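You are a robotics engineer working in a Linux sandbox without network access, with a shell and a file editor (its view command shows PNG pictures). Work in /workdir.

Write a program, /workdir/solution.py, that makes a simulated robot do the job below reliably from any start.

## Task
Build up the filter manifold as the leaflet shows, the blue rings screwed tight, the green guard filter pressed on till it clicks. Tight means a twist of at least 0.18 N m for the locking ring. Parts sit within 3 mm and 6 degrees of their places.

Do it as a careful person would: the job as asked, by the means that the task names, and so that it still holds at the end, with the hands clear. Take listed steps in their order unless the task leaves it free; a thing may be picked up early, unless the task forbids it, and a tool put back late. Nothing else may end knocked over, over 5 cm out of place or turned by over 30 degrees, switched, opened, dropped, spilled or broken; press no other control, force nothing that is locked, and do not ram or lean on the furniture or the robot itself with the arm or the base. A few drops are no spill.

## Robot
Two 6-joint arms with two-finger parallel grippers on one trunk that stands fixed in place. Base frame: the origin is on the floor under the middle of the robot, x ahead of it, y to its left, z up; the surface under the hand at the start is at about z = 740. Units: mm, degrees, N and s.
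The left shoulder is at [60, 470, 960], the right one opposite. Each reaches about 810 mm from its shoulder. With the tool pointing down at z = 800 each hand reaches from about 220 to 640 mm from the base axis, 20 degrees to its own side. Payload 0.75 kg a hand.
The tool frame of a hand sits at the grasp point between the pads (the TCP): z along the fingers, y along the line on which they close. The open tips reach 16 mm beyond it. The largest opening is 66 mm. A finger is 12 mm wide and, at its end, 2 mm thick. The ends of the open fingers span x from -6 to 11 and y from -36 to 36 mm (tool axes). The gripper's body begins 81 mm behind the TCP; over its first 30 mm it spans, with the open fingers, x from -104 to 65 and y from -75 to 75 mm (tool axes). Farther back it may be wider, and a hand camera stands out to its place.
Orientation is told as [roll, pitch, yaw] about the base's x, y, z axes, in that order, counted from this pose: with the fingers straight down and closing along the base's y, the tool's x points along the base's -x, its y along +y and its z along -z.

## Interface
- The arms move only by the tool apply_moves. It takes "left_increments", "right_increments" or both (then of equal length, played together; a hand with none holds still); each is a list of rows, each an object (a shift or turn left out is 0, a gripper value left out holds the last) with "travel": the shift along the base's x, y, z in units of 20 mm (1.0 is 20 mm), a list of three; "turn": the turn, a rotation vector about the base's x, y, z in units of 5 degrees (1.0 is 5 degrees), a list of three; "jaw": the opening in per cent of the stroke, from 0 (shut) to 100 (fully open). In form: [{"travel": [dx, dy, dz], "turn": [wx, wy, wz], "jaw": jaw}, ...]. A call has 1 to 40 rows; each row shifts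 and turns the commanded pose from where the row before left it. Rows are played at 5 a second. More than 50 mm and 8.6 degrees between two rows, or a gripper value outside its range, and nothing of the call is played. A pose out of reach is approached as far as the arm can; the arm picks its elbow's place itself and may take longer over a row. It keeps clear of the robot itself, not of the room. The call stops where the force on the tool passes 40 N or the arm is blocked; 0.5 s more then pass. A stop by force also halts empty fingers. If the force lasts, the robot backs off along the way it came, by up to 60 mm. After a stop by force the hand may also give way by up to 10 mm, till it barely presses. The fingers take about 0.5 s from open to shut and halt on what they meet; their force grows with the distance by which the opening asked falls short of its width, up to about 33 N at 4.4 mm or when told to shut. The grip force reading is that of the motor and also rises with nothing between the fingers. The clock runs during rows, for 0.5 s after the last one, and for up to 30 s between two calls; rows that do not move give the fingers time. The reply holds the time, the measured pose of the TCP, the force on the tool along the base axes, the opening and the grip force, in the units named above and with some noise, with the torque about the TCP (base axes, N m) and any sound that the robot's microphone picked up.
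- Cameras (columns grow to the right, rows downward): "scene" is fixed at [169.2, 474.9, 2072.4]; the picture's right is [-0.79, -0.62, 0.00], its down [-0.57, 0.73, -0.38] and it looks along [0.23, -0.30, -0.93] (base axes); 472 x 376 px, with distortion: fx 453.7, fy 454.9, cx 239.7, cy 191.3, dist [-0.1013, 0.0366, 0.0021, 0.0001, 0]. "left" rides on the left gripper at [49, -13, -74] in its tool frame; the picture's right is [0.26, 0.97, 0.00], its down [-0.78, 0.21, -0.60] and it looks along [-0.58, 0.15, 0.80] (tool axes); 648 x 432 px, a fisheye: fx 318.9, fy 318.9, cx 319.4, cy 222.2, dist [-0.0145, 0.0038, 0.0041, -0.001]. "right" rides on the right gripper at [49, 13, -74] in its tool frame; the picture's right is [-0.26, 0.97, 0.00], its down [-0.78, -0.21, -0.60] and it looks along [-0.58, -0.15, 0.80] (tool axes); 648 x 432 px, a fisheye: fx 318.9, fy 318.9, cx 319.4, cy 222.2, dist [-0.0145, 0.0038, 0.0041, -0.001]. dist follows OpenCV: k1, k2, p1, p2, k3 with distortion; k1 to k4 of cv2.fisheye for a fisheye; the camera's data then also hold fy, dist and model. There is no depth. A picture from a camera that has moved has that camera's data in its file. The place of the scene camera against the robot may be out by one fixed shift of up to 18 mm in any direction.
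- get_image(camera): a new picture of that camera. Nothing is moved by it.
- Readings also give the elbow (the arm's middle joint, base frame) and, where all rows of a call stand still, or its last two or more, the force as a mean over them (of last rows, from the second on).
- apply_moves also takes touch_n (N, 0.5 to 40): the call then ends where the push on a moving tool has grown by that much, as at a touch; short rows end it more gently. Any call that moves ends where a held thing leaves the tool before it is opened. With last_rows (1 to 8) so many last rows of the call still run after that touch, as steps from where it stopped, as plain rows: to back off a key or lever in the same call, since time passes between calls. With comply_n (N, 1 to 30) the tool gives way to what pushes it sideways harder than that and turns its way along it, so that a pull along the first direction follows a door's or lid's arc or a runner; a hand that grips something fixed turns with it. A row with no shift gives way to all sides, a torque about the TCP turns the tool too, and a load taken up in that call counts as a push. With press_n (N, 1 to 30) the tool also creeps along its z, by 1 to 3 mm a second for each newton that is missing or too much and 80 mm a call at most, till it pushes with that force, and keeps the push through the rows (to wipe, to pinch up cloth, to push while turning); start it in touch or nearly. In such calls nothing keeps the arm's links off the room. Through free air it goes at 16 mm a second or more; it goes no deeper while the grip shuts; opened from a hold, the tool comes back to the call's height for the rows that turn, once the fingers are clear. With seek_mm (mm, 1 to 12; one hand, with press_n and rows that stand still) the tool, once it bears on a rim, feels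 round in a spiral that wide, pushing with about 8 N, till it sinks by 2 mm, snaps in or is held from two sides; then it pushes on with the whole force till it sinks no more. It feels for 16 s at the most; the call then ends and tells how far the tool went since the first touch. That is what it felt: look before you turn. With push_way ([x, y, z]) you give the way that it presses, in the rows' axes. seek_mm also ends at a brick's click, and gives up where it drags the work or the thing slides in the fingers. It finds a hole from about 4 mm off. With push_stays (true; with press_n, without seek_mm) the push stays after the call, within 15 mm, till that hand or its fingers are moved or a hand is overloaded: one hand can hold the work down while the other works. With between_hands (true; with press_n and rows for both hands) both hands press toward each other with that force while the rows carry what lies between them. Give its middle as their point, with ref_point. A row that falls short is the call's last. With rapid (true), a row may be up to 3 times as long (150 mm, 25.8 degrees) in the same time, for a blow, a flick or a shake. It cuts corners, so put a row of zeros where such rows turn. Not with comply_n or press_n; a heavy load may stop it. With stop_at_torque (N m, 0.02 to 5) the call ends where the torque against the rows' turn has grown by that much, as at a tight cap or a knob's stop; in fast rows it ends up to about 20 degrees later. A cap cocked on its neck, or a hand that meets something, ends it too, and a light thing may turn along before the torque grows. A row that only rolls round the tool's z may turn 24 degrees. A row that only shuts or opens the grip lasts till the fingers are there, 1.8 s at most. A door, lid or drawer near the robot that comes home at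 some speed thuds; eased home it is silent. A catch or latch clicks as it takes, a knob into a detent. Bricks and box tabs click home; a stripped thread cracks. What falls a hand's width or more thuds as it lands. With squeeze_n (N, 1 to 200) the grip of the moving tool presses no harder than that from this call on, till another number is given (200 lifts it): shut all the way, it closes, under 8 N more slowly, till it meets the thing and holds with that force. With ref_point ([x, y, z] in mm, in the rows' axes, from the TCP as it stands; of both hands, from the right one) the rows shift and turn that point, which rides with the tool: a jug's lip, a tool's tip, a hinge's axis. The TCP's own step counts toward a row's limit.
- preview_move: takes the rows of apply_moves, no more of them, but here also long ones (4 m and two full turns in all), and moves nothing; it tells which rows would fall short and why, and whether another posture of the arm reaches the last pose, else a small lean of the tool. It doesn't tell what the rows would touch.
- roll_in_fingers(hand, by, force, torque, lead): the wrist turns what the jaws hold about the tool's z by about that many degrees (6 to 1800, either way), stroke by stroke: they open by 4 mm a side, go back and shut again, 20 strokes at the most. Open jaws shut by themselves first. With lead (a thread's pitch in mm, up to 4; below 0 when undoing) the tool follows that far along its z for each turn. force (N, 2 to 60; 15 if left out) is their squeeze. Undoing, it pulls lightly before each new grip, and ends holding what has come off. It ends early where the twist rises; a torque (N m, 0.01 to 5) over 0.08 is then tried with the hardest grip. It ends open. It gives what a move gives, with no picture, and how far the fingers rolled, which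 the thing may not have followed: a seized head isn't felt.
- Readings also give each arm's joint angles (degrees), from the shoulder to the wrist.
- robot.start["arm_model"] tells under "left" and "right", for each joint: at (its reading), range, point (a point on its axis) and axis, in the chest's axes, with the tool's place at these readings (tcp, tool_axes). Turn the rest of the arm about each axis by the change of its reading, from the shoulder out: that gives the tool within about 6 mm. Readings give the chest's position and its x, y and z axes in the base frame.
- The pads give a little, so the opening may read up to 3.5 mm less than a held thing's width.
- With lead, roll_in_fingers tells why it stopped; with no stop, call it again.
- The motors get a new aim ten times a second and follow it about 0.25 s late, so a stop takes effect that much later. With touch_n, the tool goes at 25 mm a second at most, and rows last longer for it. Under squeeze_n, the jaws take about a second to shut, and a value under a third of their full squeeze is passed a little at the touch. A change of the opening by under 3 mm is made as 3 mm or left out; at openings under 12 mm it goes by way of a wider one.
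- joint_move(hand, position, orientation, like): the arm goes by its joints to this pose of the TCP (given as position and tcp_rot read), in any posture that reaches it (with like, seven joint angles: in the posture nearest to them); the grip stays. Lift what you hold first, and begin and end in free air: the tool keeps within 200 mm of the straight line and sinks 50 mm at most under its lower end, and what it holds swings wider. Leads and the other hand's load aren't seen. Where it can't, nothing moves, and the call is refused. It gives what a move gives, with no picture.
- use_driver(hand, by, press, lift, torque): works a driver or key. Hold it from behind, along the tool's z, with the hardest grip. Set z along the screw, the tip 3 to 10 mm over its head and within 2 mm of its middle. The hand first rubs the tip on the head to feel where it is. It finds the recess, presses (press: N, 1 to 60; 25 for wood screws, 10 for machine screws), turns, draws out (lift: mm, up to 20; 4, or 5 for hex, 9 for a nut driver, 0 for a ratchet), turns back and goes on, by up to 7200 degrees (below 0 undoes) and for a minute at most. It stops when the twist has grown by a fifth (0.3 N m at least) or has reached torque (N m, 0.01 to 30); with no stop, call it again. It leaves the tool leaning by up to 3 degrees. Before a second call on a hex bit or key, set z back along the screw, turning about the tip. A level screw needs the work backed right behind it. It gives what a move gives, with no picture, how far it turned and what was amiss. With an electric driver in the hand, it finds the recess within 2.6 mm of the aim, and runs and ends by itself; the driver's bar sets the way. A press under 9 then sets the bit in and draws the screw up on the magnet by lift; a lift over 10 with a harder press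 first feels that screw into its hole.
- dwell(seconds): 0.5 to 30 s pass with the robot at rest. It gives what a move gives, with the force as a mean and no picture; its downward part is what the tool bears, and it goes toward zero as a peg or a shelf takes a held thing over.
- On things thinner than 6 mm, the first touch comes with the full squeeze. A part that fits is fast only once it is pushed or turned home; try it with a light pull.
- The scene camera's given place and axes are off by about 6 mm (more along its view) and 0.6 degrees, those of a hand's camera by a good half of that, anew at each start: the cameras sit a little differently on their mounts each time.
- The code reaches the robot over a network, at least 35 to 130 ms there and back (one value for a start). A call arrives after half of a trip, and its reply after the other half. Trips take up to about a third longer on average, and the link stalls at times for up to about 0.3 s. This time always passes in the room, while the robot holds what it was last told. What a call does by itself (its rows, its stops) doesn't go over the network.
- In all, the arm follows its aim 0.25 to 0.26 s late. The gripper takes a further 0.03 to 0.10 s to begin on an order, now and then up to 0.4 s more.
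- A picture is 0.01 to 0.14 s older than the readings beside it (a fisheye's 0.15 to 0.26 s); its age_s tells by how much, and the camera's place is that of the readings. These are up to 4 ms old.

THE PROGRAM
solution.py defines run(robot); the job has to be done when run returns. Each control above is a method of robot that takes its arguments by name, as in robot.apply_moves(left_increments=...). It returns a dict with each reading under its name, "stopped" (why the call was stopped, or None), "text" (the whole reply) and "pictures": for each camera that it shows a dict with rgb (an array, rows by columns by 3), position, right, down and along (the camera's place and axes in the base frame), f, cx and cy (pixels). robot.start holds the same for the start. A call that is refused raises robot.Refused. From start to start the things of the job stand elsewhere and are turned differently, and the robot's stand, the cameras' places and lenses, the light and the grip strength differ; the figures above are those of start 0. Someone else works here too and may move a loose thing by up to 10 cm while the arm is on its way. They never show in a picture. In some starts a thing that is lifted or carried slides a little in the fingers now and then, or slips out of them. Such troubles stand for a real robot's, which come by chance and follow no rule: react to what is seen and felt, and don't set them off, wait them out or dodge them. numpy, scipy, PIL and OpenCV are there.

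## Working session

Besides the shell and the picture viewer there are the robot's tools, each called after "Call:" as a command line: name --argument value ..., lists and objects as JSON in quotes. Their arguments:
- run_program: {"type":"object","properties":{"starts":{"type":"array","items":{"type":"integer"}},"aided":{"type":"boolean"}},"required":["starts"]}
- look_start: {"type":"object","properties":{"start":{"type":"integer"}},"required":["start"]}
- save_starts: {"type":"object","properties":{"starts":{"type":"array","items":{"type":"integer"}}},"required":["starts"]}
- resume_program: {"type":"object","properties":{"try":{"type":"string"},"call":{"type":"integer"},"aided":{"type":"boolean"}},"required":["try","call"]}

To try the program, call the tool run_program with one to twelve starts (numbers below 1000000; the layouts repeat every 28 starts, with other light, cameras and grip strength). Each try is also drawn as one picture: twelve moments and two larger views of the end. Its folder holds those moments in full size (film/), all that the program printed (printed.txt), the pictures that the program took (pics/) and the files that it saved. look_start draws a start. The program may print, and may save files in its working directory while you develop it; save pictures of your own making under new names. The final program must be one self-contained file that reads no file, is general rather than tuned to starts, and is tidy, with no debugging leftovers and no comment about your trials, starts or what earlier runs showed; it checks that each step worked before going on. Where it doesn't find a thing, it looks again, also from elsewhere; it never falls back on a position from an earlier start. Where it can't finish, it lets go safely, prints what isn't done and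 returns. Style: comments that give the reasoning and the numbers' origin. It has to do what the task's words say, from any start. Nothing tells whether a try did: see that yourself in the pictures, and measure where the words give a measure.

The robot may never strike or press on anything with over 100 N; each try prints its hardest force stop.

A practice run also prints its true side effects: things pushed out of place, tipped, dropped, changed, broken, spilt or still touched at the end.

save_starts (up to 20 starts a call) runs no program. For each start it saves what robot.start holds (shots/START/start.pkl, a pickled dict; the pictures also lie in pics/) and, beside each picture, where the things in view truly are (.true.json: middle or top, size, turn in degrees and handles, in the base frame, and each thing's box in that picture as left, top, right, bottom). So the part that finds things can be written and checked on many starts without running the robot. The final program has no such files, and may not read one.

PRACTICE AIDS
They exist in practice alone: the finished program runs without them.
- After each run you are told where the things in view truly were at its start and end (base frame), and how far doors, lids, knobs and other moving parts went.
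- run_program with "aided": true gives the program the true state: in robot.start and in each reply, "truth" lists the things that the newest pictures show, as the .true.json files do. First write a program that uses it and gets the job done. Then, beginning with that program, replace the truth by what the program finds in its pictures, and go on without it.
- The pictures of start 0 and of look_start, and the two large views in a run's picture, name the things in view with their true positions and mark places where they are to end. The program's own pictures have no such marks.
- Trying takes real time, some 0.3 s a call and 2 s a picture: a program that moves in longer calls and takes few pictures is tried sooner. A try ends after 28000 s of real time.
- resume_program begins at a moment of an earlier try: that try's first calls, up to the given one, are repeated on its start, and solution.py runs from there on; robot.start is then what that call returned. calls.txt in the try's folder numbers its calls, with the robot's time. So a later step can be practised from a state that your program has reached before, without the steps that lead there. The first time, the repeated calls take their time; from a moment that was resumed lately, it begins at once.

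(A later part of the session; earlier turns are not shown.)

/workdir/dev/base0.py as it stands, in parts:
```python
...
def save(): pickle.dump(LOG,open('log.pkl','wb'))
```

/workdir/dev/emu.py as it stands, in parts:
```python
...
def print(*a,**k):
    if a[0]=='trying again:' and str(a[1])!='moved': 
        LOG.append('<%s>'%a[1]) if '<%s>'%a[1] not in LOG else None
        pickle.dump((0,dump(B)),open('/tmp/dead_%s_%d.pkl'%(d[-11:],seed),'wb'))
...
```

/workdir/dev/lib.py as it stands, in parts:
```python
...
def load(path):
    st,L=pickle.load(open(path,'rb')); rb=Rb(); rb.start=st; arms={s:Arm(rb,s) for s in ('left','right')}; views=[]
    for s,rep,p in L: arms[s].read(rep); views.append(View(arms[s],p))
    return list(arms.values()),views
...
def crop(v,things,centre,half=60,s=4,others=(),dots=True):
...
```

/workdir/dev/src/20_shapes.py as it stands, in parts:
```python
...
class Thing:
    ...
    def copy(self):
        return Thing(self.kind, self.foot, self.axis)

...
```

Call:
run_program --starts '[134,167,146,152,127,129,130,132,133,135]'

```text
start 134: the program ran to its end; ended at 1722 s after 1051 calls; force stops 0; side effects: none; picture: runs/055_start134/film.png
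truly, at the start (base frame, mm): rubber bung middle [326.0, 377.0, 754.0], turned -41.0 degrees; filter head middle [599.0, 331.0, 773.0], turned -176.0 degrees; frit disc middle [263.0, 155.0, 757.0], turned -90.0 degrees; filter funnel middle [421.0, -115.0, 771.0], turned 159.0 degrees; funnel lid middle [530.0, 42.0, 752.0], turned -131.0 degrees; rubber bung middle [291.0, 271.0, 754.0], turned 33.0 degrees; filter head middle [496.0, 147.0, 779.0], turned 63.0 degrees; frit disc middle [264.0, 95.0, 757.0], turned -90.0 degrees; filter funnel middle [396.0, -305.0, 771.0], turned 158.0 degrees; funnel lid middle [332.0, -152.0, 752.0], turned -180.0 degrees; rubber bung middle [297.0, -60.0, 754.0], turned -102.0 degrees; filter head middle [414.0, 56.0, 773.0], turned -95.0 degrees; frit disc middle [264.0, 25.0, 757.0], turned -90.0 degrees; filter funnel middle [573.0, -143.0, 771.0], turned -40.0 degrees; funnel lid middle [268.0, -224.0, 752.0], turned 178.0 degrees; locking ring middle [424.0, 454.0, 748.0], turned -143.0 degrees
truly, at the end (base frame, mm): rubber bung middle [390.0, 195.0, 800.0], turned -61.0 degrees; filter head middle [389.0, 195.0, 817.0], turned 113.0 degrees; filter funnel middle [390.0, 96.0, 881.0], turned 144.0 degrees; funnel lid middle [390.0, 95.0, 916.0], turned -126.0 degrees; filter head middle [389.0, 96.0, 817.0], turned 73.0 degrees; filter funnel middle [390.0, 195.0, 881.0], turned -126.0 degrees; funnel lid middle [390.0, -5.0, 916.0], turned -144.0 degrees; rubber bung middle [389.0, -5.0, 800.0], turned -102.0 degrees; filter head middle [390.0, -4.0, 817.0], turned 42.0 degrees; filter funnel middle [390.0, -5.0, 881.0], turned -8.0 degrees; funnel lid middle [390.0, 195.0, 916.0], turned -97.0 degrees; locking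 ring middle [389.0, 96.0, 850.0], turned 174.0 degrees; locking ring middle [389.0, 195.0, 850.0], turned -3.0 degrees; locking ring middle [390.0, -4.0, 850.0], turned 138.0 degrees; guard filter middle [389.0, -65.0, 811.0], turned -68.0 degrees; spore vial middle [261.0, -660.0, 774.0], turned -90.0 degrees
trying again: the head did not stay where it was put
trying again: the head is not where it was
trying again: the frit is not where it was
trying again: the frit slipped out of the fingers
the manifold is built up

start 167: the program ran to its end; ended at 2074 s after 1379 calls; force stops 0; side effects: none; picture: runs/055_start167/film.png
truly, at the start (base frame, mm): rubber bung middle [490.0, 320.0, 754.0], turned -158.0 degrees; filter head middle [606.0, 122.0, 773.0], turned 165.0 degrees; frit disc middle [414.0, 115.0, 757.0], turned -90.0 degrees; filter funnel middle [590.0, -9.0, 771.0], turned -31.0 degrees; funnel lid middle [391.0, -120.0, 752.0], turned 164.0 degrees; rubber bung middle [605.0, 197.0, 754.0], turned -14.0 degrees; filter head middle [597.0, 298.0, 773.0], turned -34.0 degrees; frit disc middle [414.0, 45.0, 757.0], turned -90.0 degrees; filter funnel middle [578.0, -256.0, 771.0], turned 178.0 degrees; funnel lid middle [424.0, -340.0, 752.0], turned -79.0 degrees; rubber bung middle [424.0, 203.0, 754.0], turned 133.0 degrees; filter head middle [624.0, 418.0, 773.0], turned -96.0 degrees; frit disc middle [414.0, -25.0, 757.0], turned -90.0 degrees; filter funnel middle [554.0, -334.0, 771.0], turned -1.0 degrees; funnel lid middle [533.0, -156.0, 752.0], turned -100.0 degrees; locking ring middle [731.0, 309.0, 748.0], turned 110.0 degrees
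truly, at the end (base frame, mm): rubber bung middle [540.0, 145.0, 800.0], turned -179.0 degrees; filter head middle [538.0, 45.0, 817.0], turned 119.0 degrees; filter funnel middle [541.0, 145.0, 881.0], turned 122.0 degrees; funnel lid middle [540.0, 145.0, 916.0], turned -167.0 degrees; rubber bung middle [539.0, -55.0, 800.0], turned -44.0 degrees; filter head middle [538.0, -56.0, 817.0], turned 69.0 degrees; filter funnel middle [538.0, -56.0, 881.0], turned 154.0 degrees; funnel lid middle [539.0, 46.0, 916.0], turned -168.0 degrees; rubber bung middle [538.0, 46.0, 800.0], turned 150.0 degrees; filter head middle [540.0, 144.0, 817.0], turned -119.0 degrees; filter funnel middle [538.0, 46.0, 881.0], turned -173.0 degrees; funnel lid middle [538.0, -57.0, 916.0], turned -126.0 degrees; locking ring middle [538.0, 45.0, 850.0], turned 86.0 degrees; locking ring middle [538.0, -56.0, 850.0], turned 54.0 degrees; locking ring middle [540.0, 144.0, 850.0], turned -157.0 degrees; guard filter middle [539.0, -115.0, 811.0], turned 163.0 degrees
trying again: the head is not where it was
trying again: the ring did not go home
trying again: the ring did not go home
the manifold is built up

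start 146: the program ran to its end; ended at 1925 s after 1181 calls; force stops 0; side effects: none; picture: runs/055_start146/film.png
truly, at the start (base frame, mm): rubber bung middle [422.0, 548.0, 754.0], turned 148.0 degrees; filter head middle [666.0, 463.0, 773.0], turned -84.0 degrees; frit disc middle [414.0, 165.0, 757.0], turned -90.0 degrees; filter funnel middle [659.0, -102.0, 771.0], turned -68.0 degrees; funnel lid middle [420.0, -83.0, 752.0], turned -84.0 degrees; rubber bung middle [481.0, 165.0, 754.0], turned 148.0 degrees; filter head middle [613.0, 421.0, 773.0], turned -65.0 degrees; frit disc middle [414.0, 95.0, 757.0], turned -90.0 degrees; filter funnel middle [628.0, -282.0, 771.0], turned -93.0 degrees; funnel lid middle [405.0, -334.0, 752.0], turned 134.0 degrees; rubber bung middle [475.0, 369.0, 754.0], turned -25.0 degrees; filter head middle [578.0, 245.0, 777.0], turned -91.0 degrees; frit disc middle [414.0, 25.0, 757.0], turned -90.0 degrees; filter funnel middle [707.0, -201.0, 771.0], turned 167.0 degrees; funnel lid middle [557.0, -144.0, 752.0], turned 35.0 degrees; locking ring middle [520.0, 468.0, 748.0], turned 94.0 degrees
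truly, at the end (base frame, mm): rubber bung middle [539.0, -6.0, 800.0], turned -29.0 degrees; filter head middle [538.0, -6.0, 817.0], turned 98.0 degrees; filter funnel middle [540.0, 96.0, 881.0], turned 124.0 degrees; funnel lid middle [541.0, 196.0, 916.0], turned -53.0 degrees; filter head middle [540.0, 195.0, 817.0], turned -81.0 degrees; funnel lid middle [540.0, 96.0, 916.0], turned 174.0 degrees; rubber bung middle [540.0, 195.0, 800.0], turned -14.0 degrees; filter funnel middle [541.0, 195.0, 881.0], turned 131.0 degrees; funnel lid middle [537.0, -6.0, 916.0], turned 15.0 degrees; locking ring middle [538.0, -6.0, 850.0], turned 57.0 degrees; locking ring middle [540.0, 195.0, 850.0], turned 166.0 degrees; guard filter middle [539.0, -65.0, 811.0], turned -84.0 degrees; spore vial middle [411.0, -660.0, 774.0], turned -90.0 degrees; spore vial middle [411.0, -705.0, 774.0], turned -90.0 degrees; spore vial middle [411.0, -750.0, 774.0], turned -90.0 degrees
trying again: the fingers did not get the bung right
the manifold is built up

start 152: the program ran to its end; ended at 1595 s after 1089 calls; force stops 0; side effects: none; picture: runs/055_start152/film.png
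truly, at the start (base frame, mm): rubber bung middle [534.0, 287.0, 754.0], turned -64.0 degrees; filter head middle [522.0, 367.0, 773.0], turned 13.0 degrees; frit disc middle [364.0, 165.0, 757.0], turned -90.0 degrees; filter funnel middle [594.0, -69.0, 771.0], turned 178.0 degrees; funnel lid middle [495.0, -178.0, 752.0], turned 9.0 degrees; rubber bung middle [447.0, 321.0, 754.0], turned 146.0 degrees; filter head middle [672.0, 264.0, 759.0], turned 79.0 degrees; frit disc middle [364.0, 95.0, 757.0], turned -90.0 degrees; filter funnel middle [542.0, 132.0, 771.0], turned -118.0 degrees; funnel lid middle [375.0, -98.0, 752.0], turned -139.0 degrees; rubber bung middle [355.0, 313.0, 754.0], turned 56.0 degrees; filter head middle [603.0, 365.0, 773.0], turned 169.0 degrees; frit disc middle [364.0, 25.0, 757.0], turned -90.0 degrees; filter funnel middle [657.0, -140.0, 771.0], turned 178.0 degrees; funnel lid middle [498.0, -270.0, 752.0], turned -161.0 degrees; locking ring middle [379.0, 535.0, 748.0], turned -158.0 degrees
truly, at the end (base frame, mm): rubber bung middle [488.0, -6.0, 800.0], turned -118.0 degrees; filter head middle [489.0, 194.0, 817.0], turned -3.0 degrees; filter funnel middle [489.0, 97.0, 881.0], turned 152.0 degrees; funnel lid middle [488.0, -7.0, 916.0], turned -12.0 degrees; rubber bung middle [489.0, 194.0, 800.0], turned 114.0 degrees; filter head middle [488.0, -6.0, 817.0], turned 30.0 degrees; filter funnel middle [490.0, 194.0, 881.0], turned -132.0 degrees; funnel lid middle [490.0, 195.0, 916.0], turned -108.0 degrees; rubber bung middle [489.0, 96.0, 800.0], turned 30.0 degrees; filter head middle [489.0, 96.0, 817.0], turned -177.0 degrees; filter funnel middle [488.0, -7.0, 881.0], turned 174.0 degrees; funnel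 lid middle [489.0, 97.0, 916.0], turned 143.0 degrees; locking ring middle [488.0, -6.0, 850.0], turned 47.0 degrees; locking ring middle [489.0, 194.0, 850.0], turned -46.0 degrees; locking ring middle [489.0, 96.0, 850.0], turned 75.0 degrees; guard filter middle [489.0, -65.0, 811.0], turned -141.0 degrees
trying again: the guard did not go home
trying again: the fingers did not get the bung right
trying again: the head did not go home
trying again: the ring did not go home
the manifold is built up

start 127: the program ran to its end; ended at 1434 s after 952 calls; force stops 0; side effects: none; picture: runs/055_start127/film.png
truly, at the start (base frame, mm): rubber bung middle [397.0, 448.0, 754.0], turned 25.0 degrees; filter head middle [295.0, 393.0, 773.0], turned 73.0 degrees; frit disc middle [264.0, 165.0, 757.0], turned -90.0 degrees; filter funnel middle [338.0, 67.0, 771.0], turned 18.0 degrees; funnel lid middle [287.0, 262.0, 752.0], turned -161.0 degrees; rubber bung middle [604.0, 461.0, 754.0], turned -72.0 degrees; filter head middle [451.0, 197.0, 765.0], turned 77.0 degrees; frit disc middle [264.0, 95.0, 757.0], turned -90.0 degrees; filter funnel middle [409.0, -296.0, 771.0], turned -36.0 degrees; funnel lid middle [279.0, -210.0, 752.0], turned 162.0 degrees; rubber bung middle [395.0, 299.0, 754.0], turned 59.0 degrees; filter head middle [382.0, -105.0, 773.0], turned 141.0 degrees; frit disc middle [264.0, 25.0, 757.0], turned -90.0 degrees; filter funnel middle [468.0, 15.0, 771.0], turned -130.0 degrees; funnel lid middle [265.0, -102.0, 752.0], turned 81.0 degrees; locking ring middle [304.0, 568.0, 748.0], turned -174.0 degrees
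truly, at the end (base frame, mm): rubber bung middle [388.0, 95.0, 800.0], turned 0.0 degrees; filter head middle [388.0, 95.0, 817.0], turned 20.0 degrees; filter funnel middle [389.0, 95.0, 881.0], turned -26.0 degrees; funnel lid middle [390.0, 194.0, 916.0], turned -116.0 degrees; rubber bung middle [389.0, 195.0, 800.0], turned -120.0 degrees; filter head middle [389.0, 195.0, 817.0], turned -76.0 degrees; filter funnel middle [389.0, -6.0, 881.0], turned 11.0 degrees; funnel lid middle [389.0, 95.0, 916.0], turned 62.0 degrees; rubber bung middle [389.0, -6.0, 800.0], turned 42.0 degrees; filter head middle [389.0, -6.0, 817.0], turned 134.0 degrees; filter funnel middle [390.0, 195.0, 881.0], turned -44.0 degrees; funnel lid middle [389.0, -7.0, 916.0], turned 11.0 degrees; locking ring middle [388.0, 95.0, 850.0], turned 122.0 degrees; locking ring middle [389.0, -6.0, 850.0], turned 95.0 degrees; locking ring middle [389.0, 195.0, 850.0], turned -41.0 degrees; guard filter middle [389.0, -65.0, 812.0], turned -17.0 degrees
the manifold is built up

start 129: the program ran to its end; ended at 1514 s after 981 calls; force stops 0; side effects: none; picture: runs/055_start129/film.png
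truly, at the start (base frame, mm): rubber bung middle [389.0, 438.0, 754.0], turned 131.0 degrees; filter head middle [450.0, 148.0, 773.0], turned 167.0 degrees; frit disc middle [264.0, 165.0, 757.0], turned -90.0 degrees; filter funnel middle [423.0, 29.0, 771.0], turned 29.0 degrees; funnel lid middle [494.0, -124.0, 752.0], turned -179.0 degrees; rubber bung middle [339.0, 171.0, 754.0], turned -10.0 degrees; filter head middle [420.0, 336.0, 773.0], turned 50.0 degrees; frit disc middle [264.0, 95.0, 757.0], turned -90.0 degrees; filter funnel middle [523.0, -12.0, 771.0], turned -4.0 degrees; funnel lid middle [417.0, -125.0, 752.0], turned 117.0 degrees; rubber bung middle [348.0, 30.0, 754.0], turned 0.0 degrees; filter head middle [542.0, 75.0, 773.0], turned 46.0 degrees; frit disc middle [264.0, 25.0, 757.0], turned -90.0 degrees; filter funnel middle [464.0, -310.0, 771.0], turned -33.0 degrees; funnel lid middle [267.0, -222.0, 752.0], turned -163.0 degrees; locking ring middle [390.0, 540.0, 748.0], turned -93.0 degrees
truly, at the end (base frame, mm): rubber bung middle [389.0, 196.0, 800.0], turned 120.0 degrees; filter head middle [389.0, 96.0, 817.0], turned 134.0 degrees; filter funnel middle [389.0, 196.0, 881.0], turned 142.0 degrees; funnel lid middle [389.0, -6.0, 916.0], turned -159.0 degrees; rubber bung middle [389.0, 96.0, 800.0], turned -90.0 degrees; filter head middle [389.0, 196.0, 817.0], turned 31.0 degrees; filter funnel middle [389.0, 96.0, 881.0], turned 0.0 degrees; funnel lid middle [389.0, 96.0, 916.0], turned 42.0 degrees; rubber bung middle [388.0, -5.0, 800.0], turned 41.0 degrees; filter head middle [388.0, -5.0, 817.0], turned 20.0 degrees; filter funnel middle [389.0, -5.0, 881.0], turned -10.0 degrees; funnel lid middle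 [389.0, 197.0, 916.0], turned -103.0 degrees; locking ring middle [389.0, 196.0, 850.0], turned -130.0 degrees; locking ring middle [389.0, 96.0, 850.0], turned -119.0 degrees; locking ring middle [388.0, -5.0, 850.0], turned -98.0 degrees; guard filter middle [389.0, -65.0, 811.0], turned -155.0 degrees
the manifold is built up

start 130: the program ran to its end; ended at 1583 s after 1008 calls; force stops 0; side effects: none; picture: runs/055_start130/film.png
truly, at the start (base frame, mm): rubber bung middle [302.0, 336.0, 754.0], turned 58.0 degrees; filter head middle [469.0, 114.0, 759.0], turned 0.0 degrees; frit disc middle [264.0, 115.0, 757.0], turned -90.0 degrees; filter funnel middle [531.0, -120.0, 771.0], turned -35.0 degrees; funnel lid middle [278.0, -138.0, 752.0], turned -169.0 degrees; rubber bung middle [352.0, -13.0, 754.0], turned 87.0 degrees; filter head middle [555.0, 382.0, 773.0], turned -124.0 degrees; frit disc middle [264.0, 45.0, 757.0], turned -90.0 degrees; filter funnel middle [434.0, -236.0, 771.0], turned -66.0 degrees; funnel lid middle [614.0, -217.0, 752.0], turned -59.0 degrees; rubber bung middle [472.0, 257.0, 754.0], turned -6.0 degrees; filter head middle [454.0, 1.0, 773.0], turned -171.0 degrees; frit disc middle [265.0, -8.0, 754.0], turned -89.0 degrees; filter funnel middle [364.0, -387.0, 771.0], turned -103.0 degrees; funnel lid middle [272.0, -312.0, 752.0], turned 129.0 degrees; locking ring middle [314.0, 225.0, 748.0], turned -48.0 degrees
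truly, at the end (base frame, mm): rubber bung middle [388.0, 46.0, 800.0], turned 0.0 degrees; filter head middle [388.0, 46.0, 817.0], turned 170.0 degrees; filter funnel middle [389.0, 46.0, 881.0], turned -9.0 degrees; funnel lid middle [389.0, -57.0, 916.0], turned 146.0 degrees; rubber bung middle [389.0, -56.0, 800.0], turned 0.0 degrees; filter head middle [389.0, 145.0, 817.0], turned -166.0 degrees; filter funnel middle [389.0, -56.0, 881.0], turned -61.0 degrees; funnel lid middle [389.0, 47.0, 916.0], turned -24.0 degrees; filter head middle [388.0, -56.0, 817.0], turned -163.0 degrees; filter funnel middle [390.0, 145.0, 881.0], turned 33.0 degrees; funnel lid middle [389.0, 145.0, 916.0], turned 50.0 degrees; locking ring middle [388.0, 46.0, 850.0], turned -99.0 degrees; locking ring middle [389.0, 145.0, 850.0], turned -40.0 degrees; locking ring middle [388.0, -56.0, 850.0], turned 157.0 degrees; guard filter middle [389.0, -115.0, 811.0], turned 59.0 degrees; spore vial middle [261.0, -710.0, 774.0], turned -90.0 degrees
trying again: the head did not stay where it was put
trying again: the fingers did not get the bung right
trying again: the ring did not go home
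trying again: the ring did not go home
the manifold is built up

start 132: the program ran to its end; ended at 1832 s after 1160 calls; force stops 0; side effects: none; picture: runs/055_start132/film.png
truly, at the start (base frame, mm): rubber bung middle [401.0, 206.0, 754.0], turned 178.0 degrees; filter head middle [641.0, 527.0, 773.0], turned -44.0 degrees; frit disc middle [314.0, 215.0, 757.0], turned -90.0 degrees; filter funnel middle [343.0, -64.0, 771.0], turned 100.0 degrees; funnel lid middle [596.0, -63.0, 752.0], turned 97.0 degrees; rubber bung middle [417.0, 444.0, 754.0], turned 136.0 degrees; filter head middle [524.0, -59.0, 773.0], turned -179.0 degrees; frit disc middle [314.0, 145.0, 757.0], turned -90.0 degrees; filter funnel middle [405.0, 122.0, 771.0], turned -113.0 degrees; funnel lid middle [536.0, 56.0, 752.0], turned 98.0 degrees; rubber bung middle [499.0, 143.0, 754.0], turned 48.0 degrees; frit disc middle [314.0, 75.0, 757.0], turned -90.0 degrees; filter funnel middle [469.0, -138.0, 771.0], turned 83.0 degrees; funnel lid middle [285.0, -155.0, 752.0], turned -157.0 degrees; locking ring middle [341.0, 548.0, 748.0], turned 15.0 degrees; locking ring middle [408.0, 348.0, 748.0], turned -126.0 degrees
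truly, at the end (base frame, mm): rubber bung middle [439.0, 146.0, 800.0], turned 180.0 degrees; filter head middle [438.0, 44.0, 817.0], turned -126.0 degrees; filter funnel middle [441.0, 245.0, 881.0], turned 123.0 degrees; funnel lid middle [439.0, 147.0, 916.0], turned -141.0 degrees; rubber bung middle [440.0, 245.0, 800.0], turned 99.0 degrees; filter head middle [440.0, 245.0, 817.0], turned -128.0 degrees; filter funnel middle [440.0, 147.0, 881.0], turned -160.0 degrees; funnel lid middle [440.0, 245.0, 916.0], turned 87.0 degrees; rubber bung middle [439.0, 44.0, 800.0], turned 25.0 degrees; filter head middle [439.0, 146.0, 817.0], turned -160.0 degrees; filter funnel middle [438.0, 43.0, 881.0], turned 43.0 degrees; funnel lid middle [439.0, 43.0, 916.0], turned -116.0 degrees; locking ring middle [438.0, 44.0, 850.0], turned -117.0 degrees; locking ring middle [440.0, 245.0, 850.0], turned -136.0 degrees; locking ring middle [439.0, 146.0, 850.0], turned -120.0 degrees; guard filter middle [439.0, -15.0, 811.0], turned -115.0 degrees
trying again: the head slipped out of the fingers
trying again: the filter has slid in the fingers
the manifold is built up

start 133: the program ran to its end; ended at 1780 s after 1114 calls; force stops 0; side effects: none; picture: runs/055_start133/film.png
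truly, at the start (base frame, mm): rubber bung middle [411.0, 300.0, 754.0], turned -93.0 degrees; filter head middle [348.0, 253.0, 765.0], turned -166.0 degrees; frit disc middle [264.0, 165.0, 757.0], turned -90.0 degrees; filter funnel middle [435.0, 39.0, 771.0], turned 73.0 degrees; funnel lid middle [340.0, 131.0, 752.0], turned 160.0 degrees; rubber bung middle [328.0, 459.0, 754.0], turned -62.0 degrees; filter head middle [564.0, 202.0, 773.0], turned 24.0 degrees; frit disc middle [264.0, 95.0, 757.0], turned -90.0 degrees; filter funnel middle [313.0, -217.0, 771.0], turned -81.0 degrees; funnel lid middle [332.0, -355.0, 752.0], turned 73.0 degrees; rubber bung middle [474.0, 286.0, 754.0], turned -14.0 degrees; filter head middle [301.0, 313.0, 773.0], turned -179.0 degrees; frit disc middle [264.0, 25.0, 757.0], turned -90.0 degrees; filter funnel middle [357.0, -129.0, 771.0], turned -26.0 degrees; funnel lid middle [344.0, 30.0, 752.0], turned -133.0 degrees; locking ring middle [493.0, 526.0, 748.0], turned -29.0 degrees
truly, at the end (base frame, mm): rubber bung middle [389.0, 195.0, 800.0], turned -124.0 degrees; filter head middle [388.0, -6.0, 817.0], turned 125.0 degrees; filter funnel middle [388.0, 96.0, 881.0], turned 35.0 degrees; funnel lid middle [388.0, 96.0, 916.0], turned -176.0 degrees; rubber bung middle [388.0, -6.0, 800.0], turned 150.0 degrees; filter head middle [388.0, 96.0, 817.0], turned 3.0 degrees; filter funnel middle [389.0, 195.0, 881.0], turned -150.0 degrees; funnel lid middle [388.0, -7.0, 916.0], turned 38.0 degrees; rubber bung middle [388.0, 96.0, 800.0], turned -60.0 degrees; filter head middle [389.0, 195.0, 817.0], turned 144.0 degrees; filter funnel middle [388.0, -6.0, 881.0], turned -7.0 degrees; funnel lid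 middle [389.0, 195.0, 916.0], turned -133.0 degrees; locking ring middle [388.0, 96.0, 850.0], turned -79.0 degrees; locking ring middle [389.0, 195.0, 850.0], turned -103.0 degrees; locking ring middle [388.0, -6.0, 850.0], turned -154.0 degrees; guard filter middle [389.0, -65.0, 811.0], turned -144.0 degrees
trying again: the guard did not go home
trying again: no hand can get at a frit
trying again: no hand can get at a frit
trying again: no hand can get at a frit
trying again: no hand can get at a frit
trying again: no hand can get at a frit
the manifold is built up

start 135: the program ran to its end; ended at 1604 s after 1030 calls; force stops 0; side effects: none; picture: runs/055_start135/film.png
truly, at the start (base frame, mm): rubber bung middle [380.0, 208.0, 754.0], turned 91.0 degrees; filter head middle [545.0, 446.0, 773.0], turned 13.0 degrees; frit disc middle [314.0, 215.0, 757.0], turned -90.0 degrees; filter funnel middle [577.0, 14.0, 771.0], turned -124.0 degrees; funnel lid middle [642.0, -224.0, 752.0], turned -124.0 degrees; rubber bung middle [434.0, 493.0, 754.0], turned -171.0 degrees; filter head middle [665.0, 230.0, 773.0], turned -167.0 degrees; frit disc middle [314.0, 145.0, 757.0], turned -90.0 degrees; filter funnel middle [629.0, 111.0, 771.0], turned -149.0 degrees; funnel lid middle [275.0, -169.0, 752.0], turned 126.0 degrees; rubber bung middle [623.0, 401.0, 754.0], turned -147.0 degrees; filter head middle [471.0, 206.0, 773.0], turned 135.0 degrees; frit disc middle [314.0, 75.0, 757.0], turned -90.0 degrees; filter funnel middle [482.0, 62.0, 771.0], turned 171.0 degrees; funnel lid middle [497.0, -60.0, 752.0], turned 171.0 degrees; locking ring middle [323.0, 509.0, 748.0], turned 77.0 degrees
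truly, at the end (base frame, mm): rubber bung middle [439.0, 44.0, 800.0], turned 55.0 degrees; filter head middle [440.0, 246.0, 817.0], turned -15.0 degrees; filter funnel middle [441.0, 246.0, 881.0], turned -108.0 degrees; funnel lid middle [438.0, 43.0, 916.0], turned -84.0 degrees; rubber bung middle [440.0, 246.0, 800.0], turned 150.0 degrees; filter head middle [440.0, 145.0, 817.0], turned -142.0 degrees; filter funnel middle [439.0, 44.0, 881.0], turned 176.0 degrees; funnel lid middle [440.0, 146.0, 916.0], turned 170.0 degrees; rubber bung middle [439.0, 146.0, 800.0], turned 145.0 degrees; filter head middle [439.0, 45.0, 817.0], turned 62.0 degrees; filter funnel middle [440.0, 146.0, 881.0], turned 127.0 degrees; funnel lid middle [441.0, 246.0, 916.0], turned 156.0 degrees; locking ring middle [439.0, 45.0, 850.0], turned 85.0 degrees; locking ring middle [440.0, 145.0, 850.0], turned 150.0 degrees; locking ring middle [440.0, 246.0, 850.0], turned 133.0 degrees; guard filter middle [439.0, -15.0, 811.0], turned -36.0 degrees
trying again: the head is not where it was
the manifold is built up
```

View /workdir/runs/055_start133/film.png

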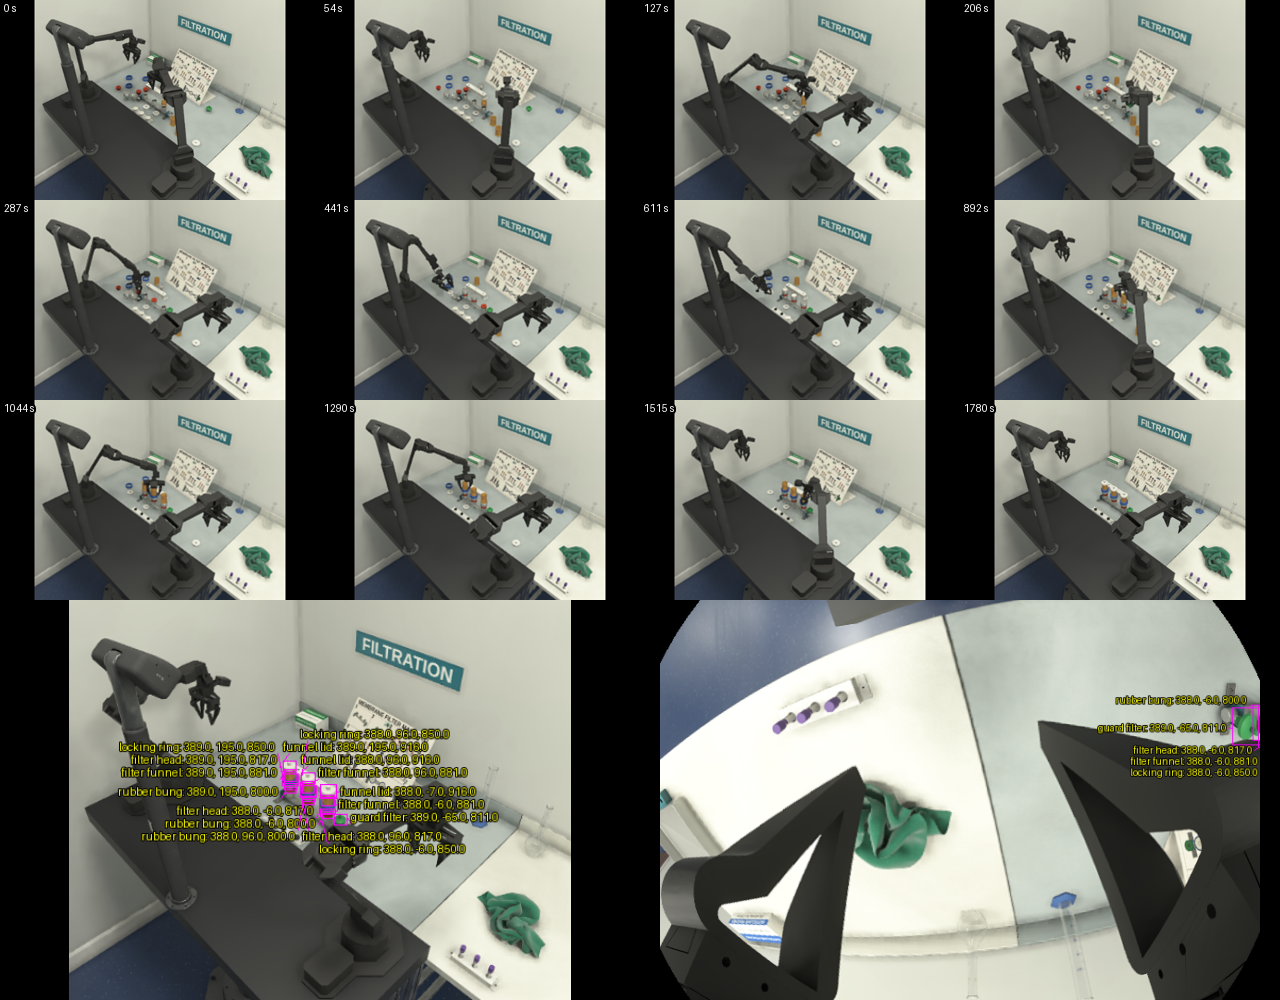

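```bash
cd /workdir/runs; ls 055_start133/film 055_start133/pics | head -40; ls 055_start133/pics | wc -l; python3 -c "
from PIL import Image; import glob
for f in sorted(glob.glob('055_start133/film/*')): print(f, Image.open(f).size)"; tail -5 055_start133/calls.txt; cmp 055_start133/solution.py ../solution.py && echo same
```

```text
055_start133/film:
00_0s.png
01_54s.png
02_127s.png
03_206s.png
04_287s.png
05_441s.png
06_611s.png
07_892s.png
08_1044s.png
09_1290s.png
10_1515s.png
11_1780s.png

055_start133/pics:
000_left.json
000_left.png
000_right.json
000_right.png
000_scene.json
000_scene.png
004_left.json
004_left.png
006_left.json
006_left.png
008_left.json
008_left.png
011_left.json
011_left.png
013_left.json
013_left.png
015_left.json
015_left.png
018_left.json
018_left.png
020_left.json
020_left.png
023_left.json
023_left.png
025_left.json
442
055_start133/film/00_0s.png (640, 400)
055_start133/film/01_54s.png (640, 400)
055_start133/film/02_127s.png (640, 400)
055_start133/film/03_206s.png (640, 400)
055_start133/film/04_287s.png (640, 400)
055_start133/film/05_441s.png (640, 400)
055_start133/film/06_611s.png (640, 400)
055_start133/film/07_892s.png (640, 400)
055_start133/film/08_1044s.png (640, 400)
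055_start133/film/09_1290s.png (640, 400)
055_start133/film/10_1515s.png (640, 400)
055_start133/film/11_1780s.png (640, 400)
1110 1769.5 s apply_moves
1111 1769.5 s get_image
1112 1773.9 s apply_moves
1113 1774.0 s get_image
1114 1780.0 s apply_moves
same
```

```bash
cd /workdir/runs; cat > /tmp/cs.py <<'EOF'
import sys,glob,os,cv2,numpy as np,json
def pics(run):
    P=sorted(glob.glob(f'/workdir/runs/{run}/pics/*.png'),key=lambda p:int(os.path.basename(p).split('_')[0]))[3:]
    T=[(int(l.split()[0]),float(l.split()[1])) for l in open(f'/workdir/runs/{run}/calls.txt') if 'get_image' in l]
    return list(zip(P,T))
if __name__=='__main__':
    run,t0,t1=sys.argv[1],float(sys.argv[2]),float(sys.argv[3]); n=int(sys.argv[4]); w=1920//n; ims=[]
    for f,(c,t) in pics(run):
        if t0<=t<=t1:
            im=cv2.imread(f)[::-1,::-1]; im=cv2.resize(im,(w,w*2//3),interpolation=cv2.INTER_AREA)
            cv2.putText(im,f'{os.path.basename(f)[:-4]} {t:.0f}s',(4,14),0,.45,(0,255,255),1); ims.append(im)
    print(len(ims)); ims+=[ims[0]*0]*(-len(ims)%n)
    cv2.imwrite(sys.argv[5] if len(sys.argv)>5 else '/tmp/a.png',np.vstack([np.hstack(ims[i:i+n]) for i in range(0,len(ims),n)]))
EOF
python3 /tmp/cs.py 055_start133 520 860 7; cat 055_start133/pics/004_left.json | head -c 600
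```

```text
75
{"position": [240.4, 418.8, 1061.2], "right": [-0.2507, 0.9676, 0.0303], "down": [0.8539, 0.2063, 0.4778], "along": [0.4561, 0.1456, -0.878], "f": 318.9, "cx": 319.4, "cy": 222.2, "fy": 318.9, "dist": [-0.0145, 0.0038, 0.0041, -0.001], "model": "fisheye", "age_s": 0.183}
```

View /tmp/a.png

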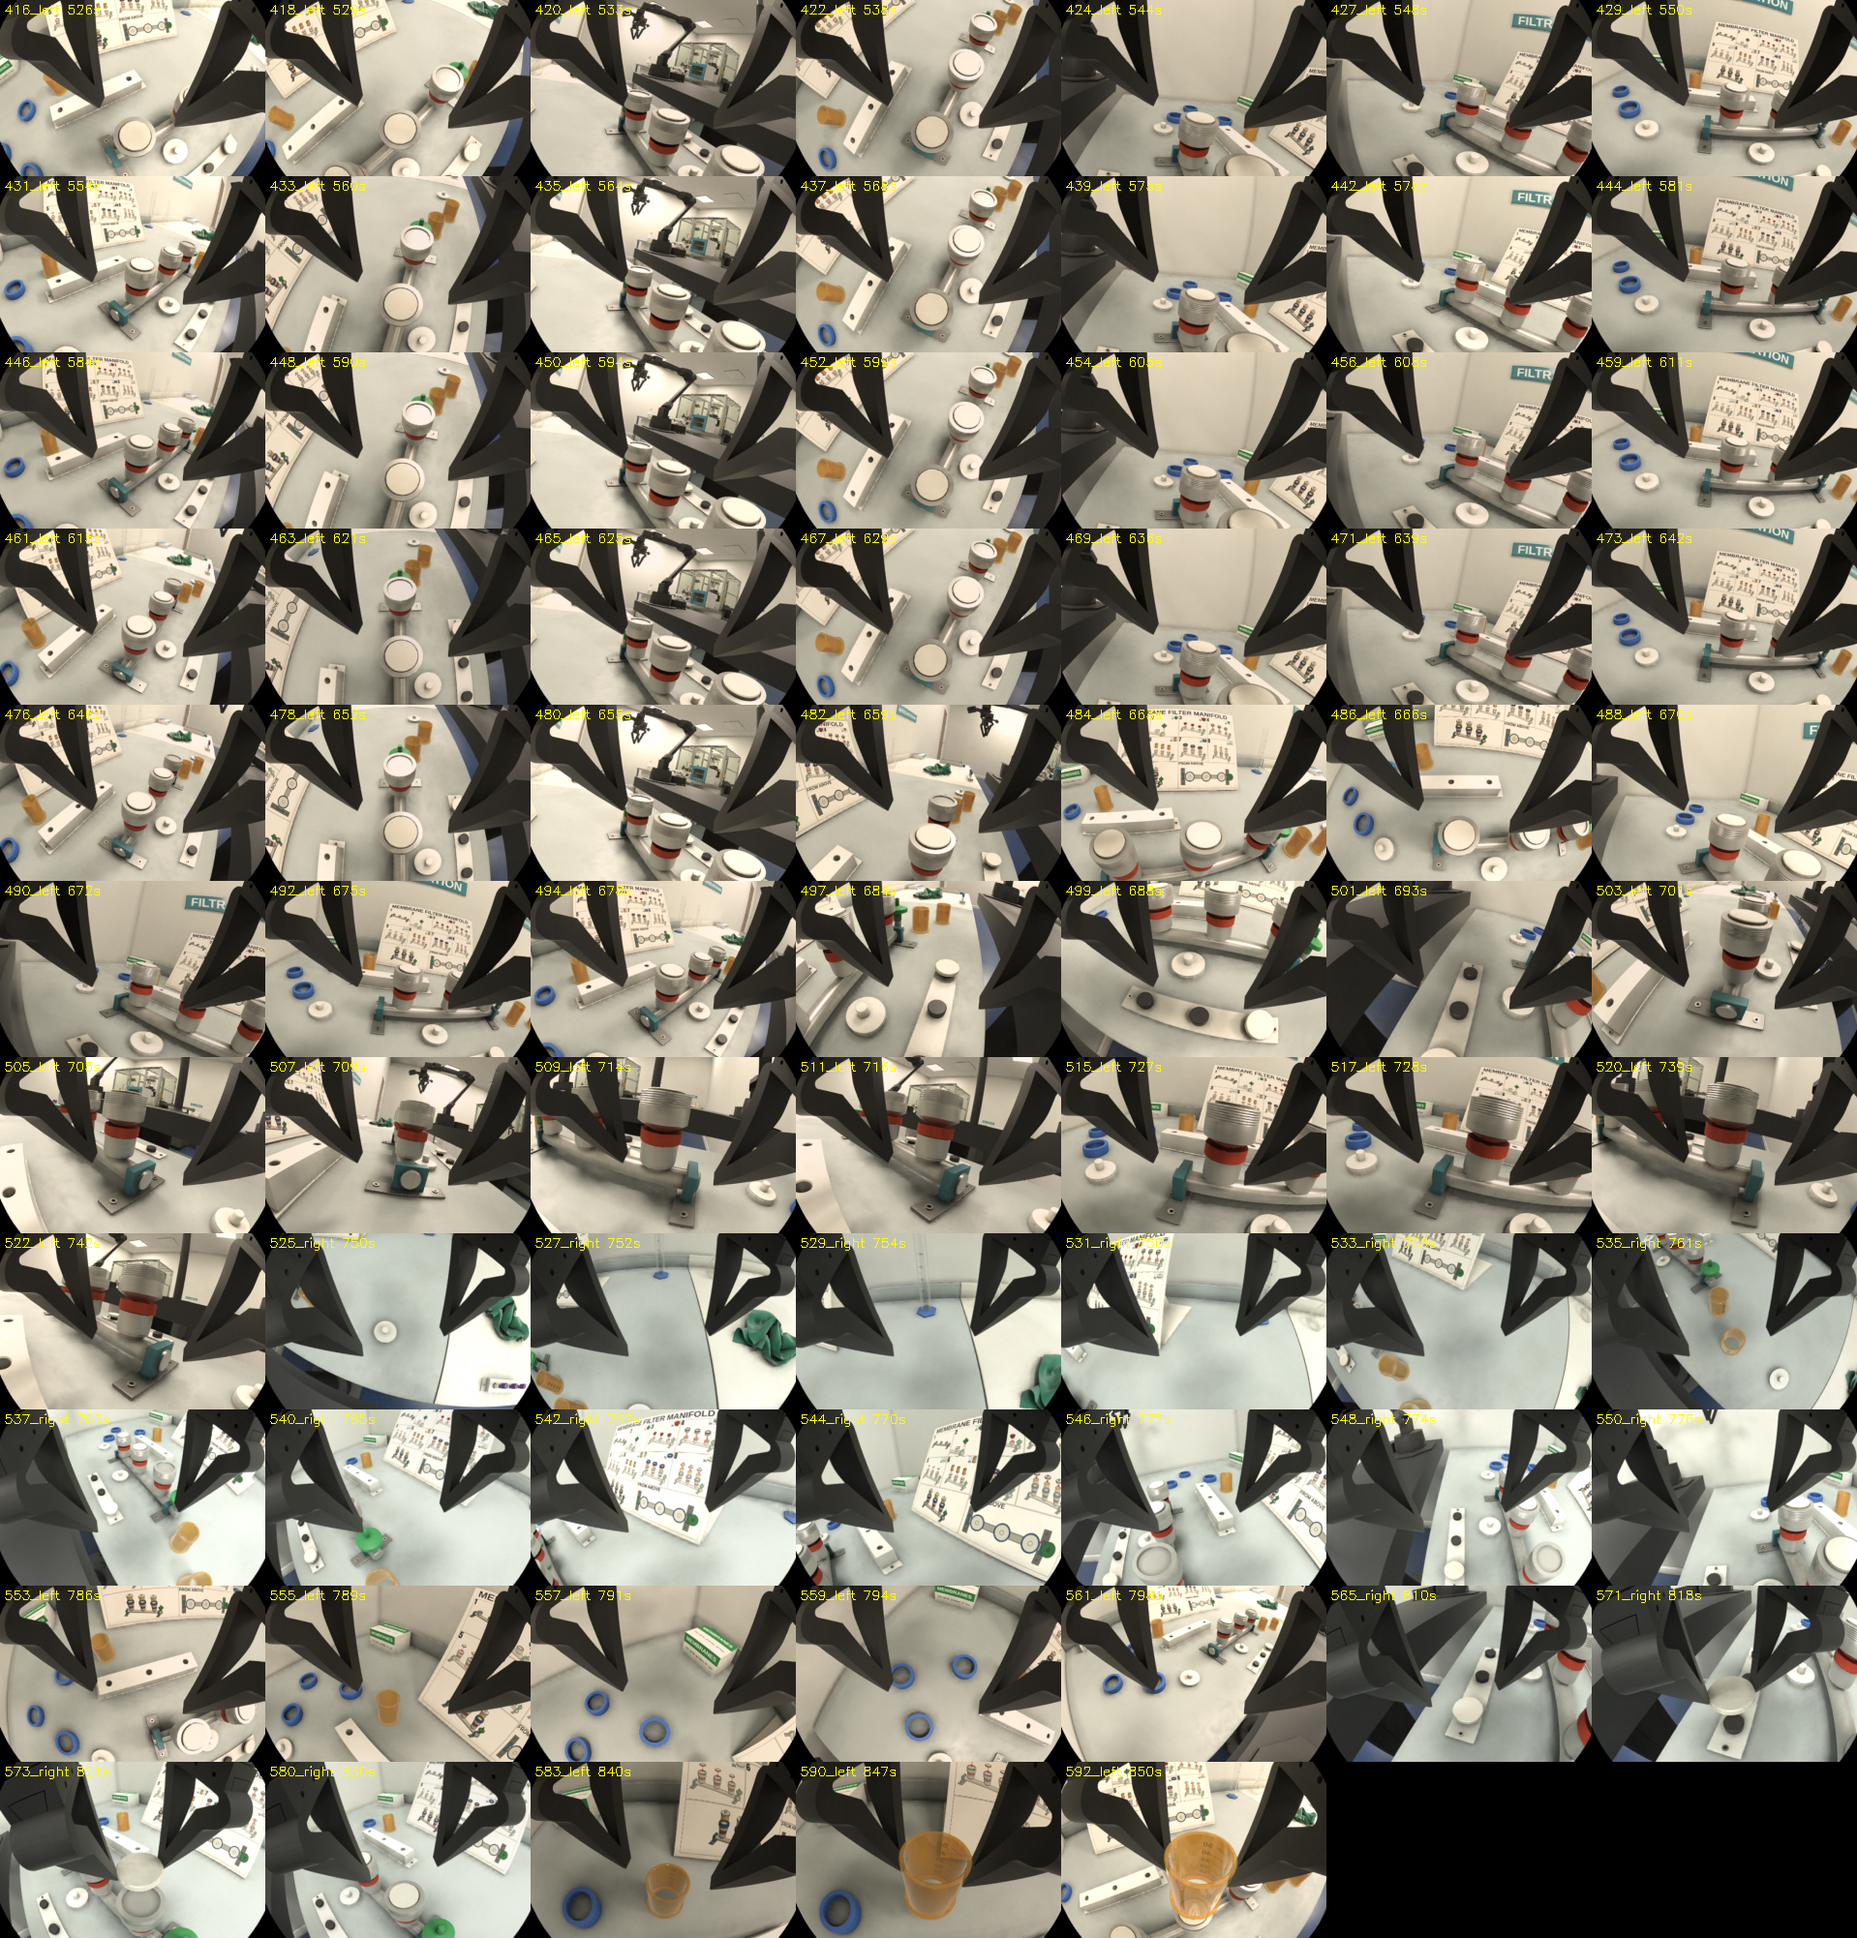

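```bash
cd /workdir/runs; cat > /tmp/fr.py <<'EOF'
import sys; sys.path.insert(0,'/tmp')
from cs import *
ports={134:(389,95),167:(539,45),146:(539,95),152:(489,95),127:(389,95),129:(389,95),130:(389,45),132:(439,145),133:(389,95),135:(439,145)}
rows=[]
for s,(x,y) in ports.items():
    P=pics(f'055_start{s}'); row=[]
    for dy in (100,0,-100):
        X=np.array([x,y+dy,850.]); best=None; seen=0
        for f,(c,t) in P:
            if t<350: continue
            j=json.load(open(f[:-4]+'.json')); d=X-j['position']; r=np.linalg.norm(d)
            v=np.array([j['right'],j['down'],j['along']])@d; th=np.arccos(v[2]/r)
            u=np.array([j['cx'],j['cy']])+j['f']*th*v[:2]/np.linalg.norm(v[:2])
            if r>230 or -d[2]/r<.5 or not(60<u[0]<590 and 30<u[1]<400): continue
            im=cv2.imread(f); h=int(319*48/r); crop=cv2.resize(cv2.getRectSubPix(im,(2*h,2*h),tuple(map(float,u))),(210,210))[::-1,::-1].copy()
            H=cv2.cvtColor(crop[45:165,45:165],cv2.COLOR_BGR2HSV); o=((H[...,0]>10)&(H[...,0]<24)&(H[...,1]>110)).mean(); dark=(H[...,2]<70).mean()
            if o>.2 and r<150: break
            if o<.03 and dark<.25: best=crop; cv2.putText(best,f'{s} {dy} #{os.path.basename(f).split("_")[0]}',(3,14),0,.5,(0,0,255),1)
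        row.append(best if best is not None else np.zeros((210,210,3),np.uint8))
    rows.append(np.hstack(row))
cv2.imwrite('/tmp/a.png',np.vstack([np.hstack(rows[i:i+2]) for i in range(0,10,2)]))
EOF
python3 /tmp/fr.py
python3 - <<'EOF'
from PIL import Image
S=[134,167,146,152,127,129,130,132,133,135]
W=Image.new('RGB',(5*384,2*384))
import glob
for i,s in enumerate(S):
    f=sorted(glob.glob(f'/workdir/runs/055_start{s}/film/*'))[-1]
    W.paste(Image.open(f).crop((200,50,500,350)).resize((384,384),Image.LANCZOS),(i%5*384,i//5*384))
W.save('/tmp/b.png')
EOF
```

```text
(no output)
```

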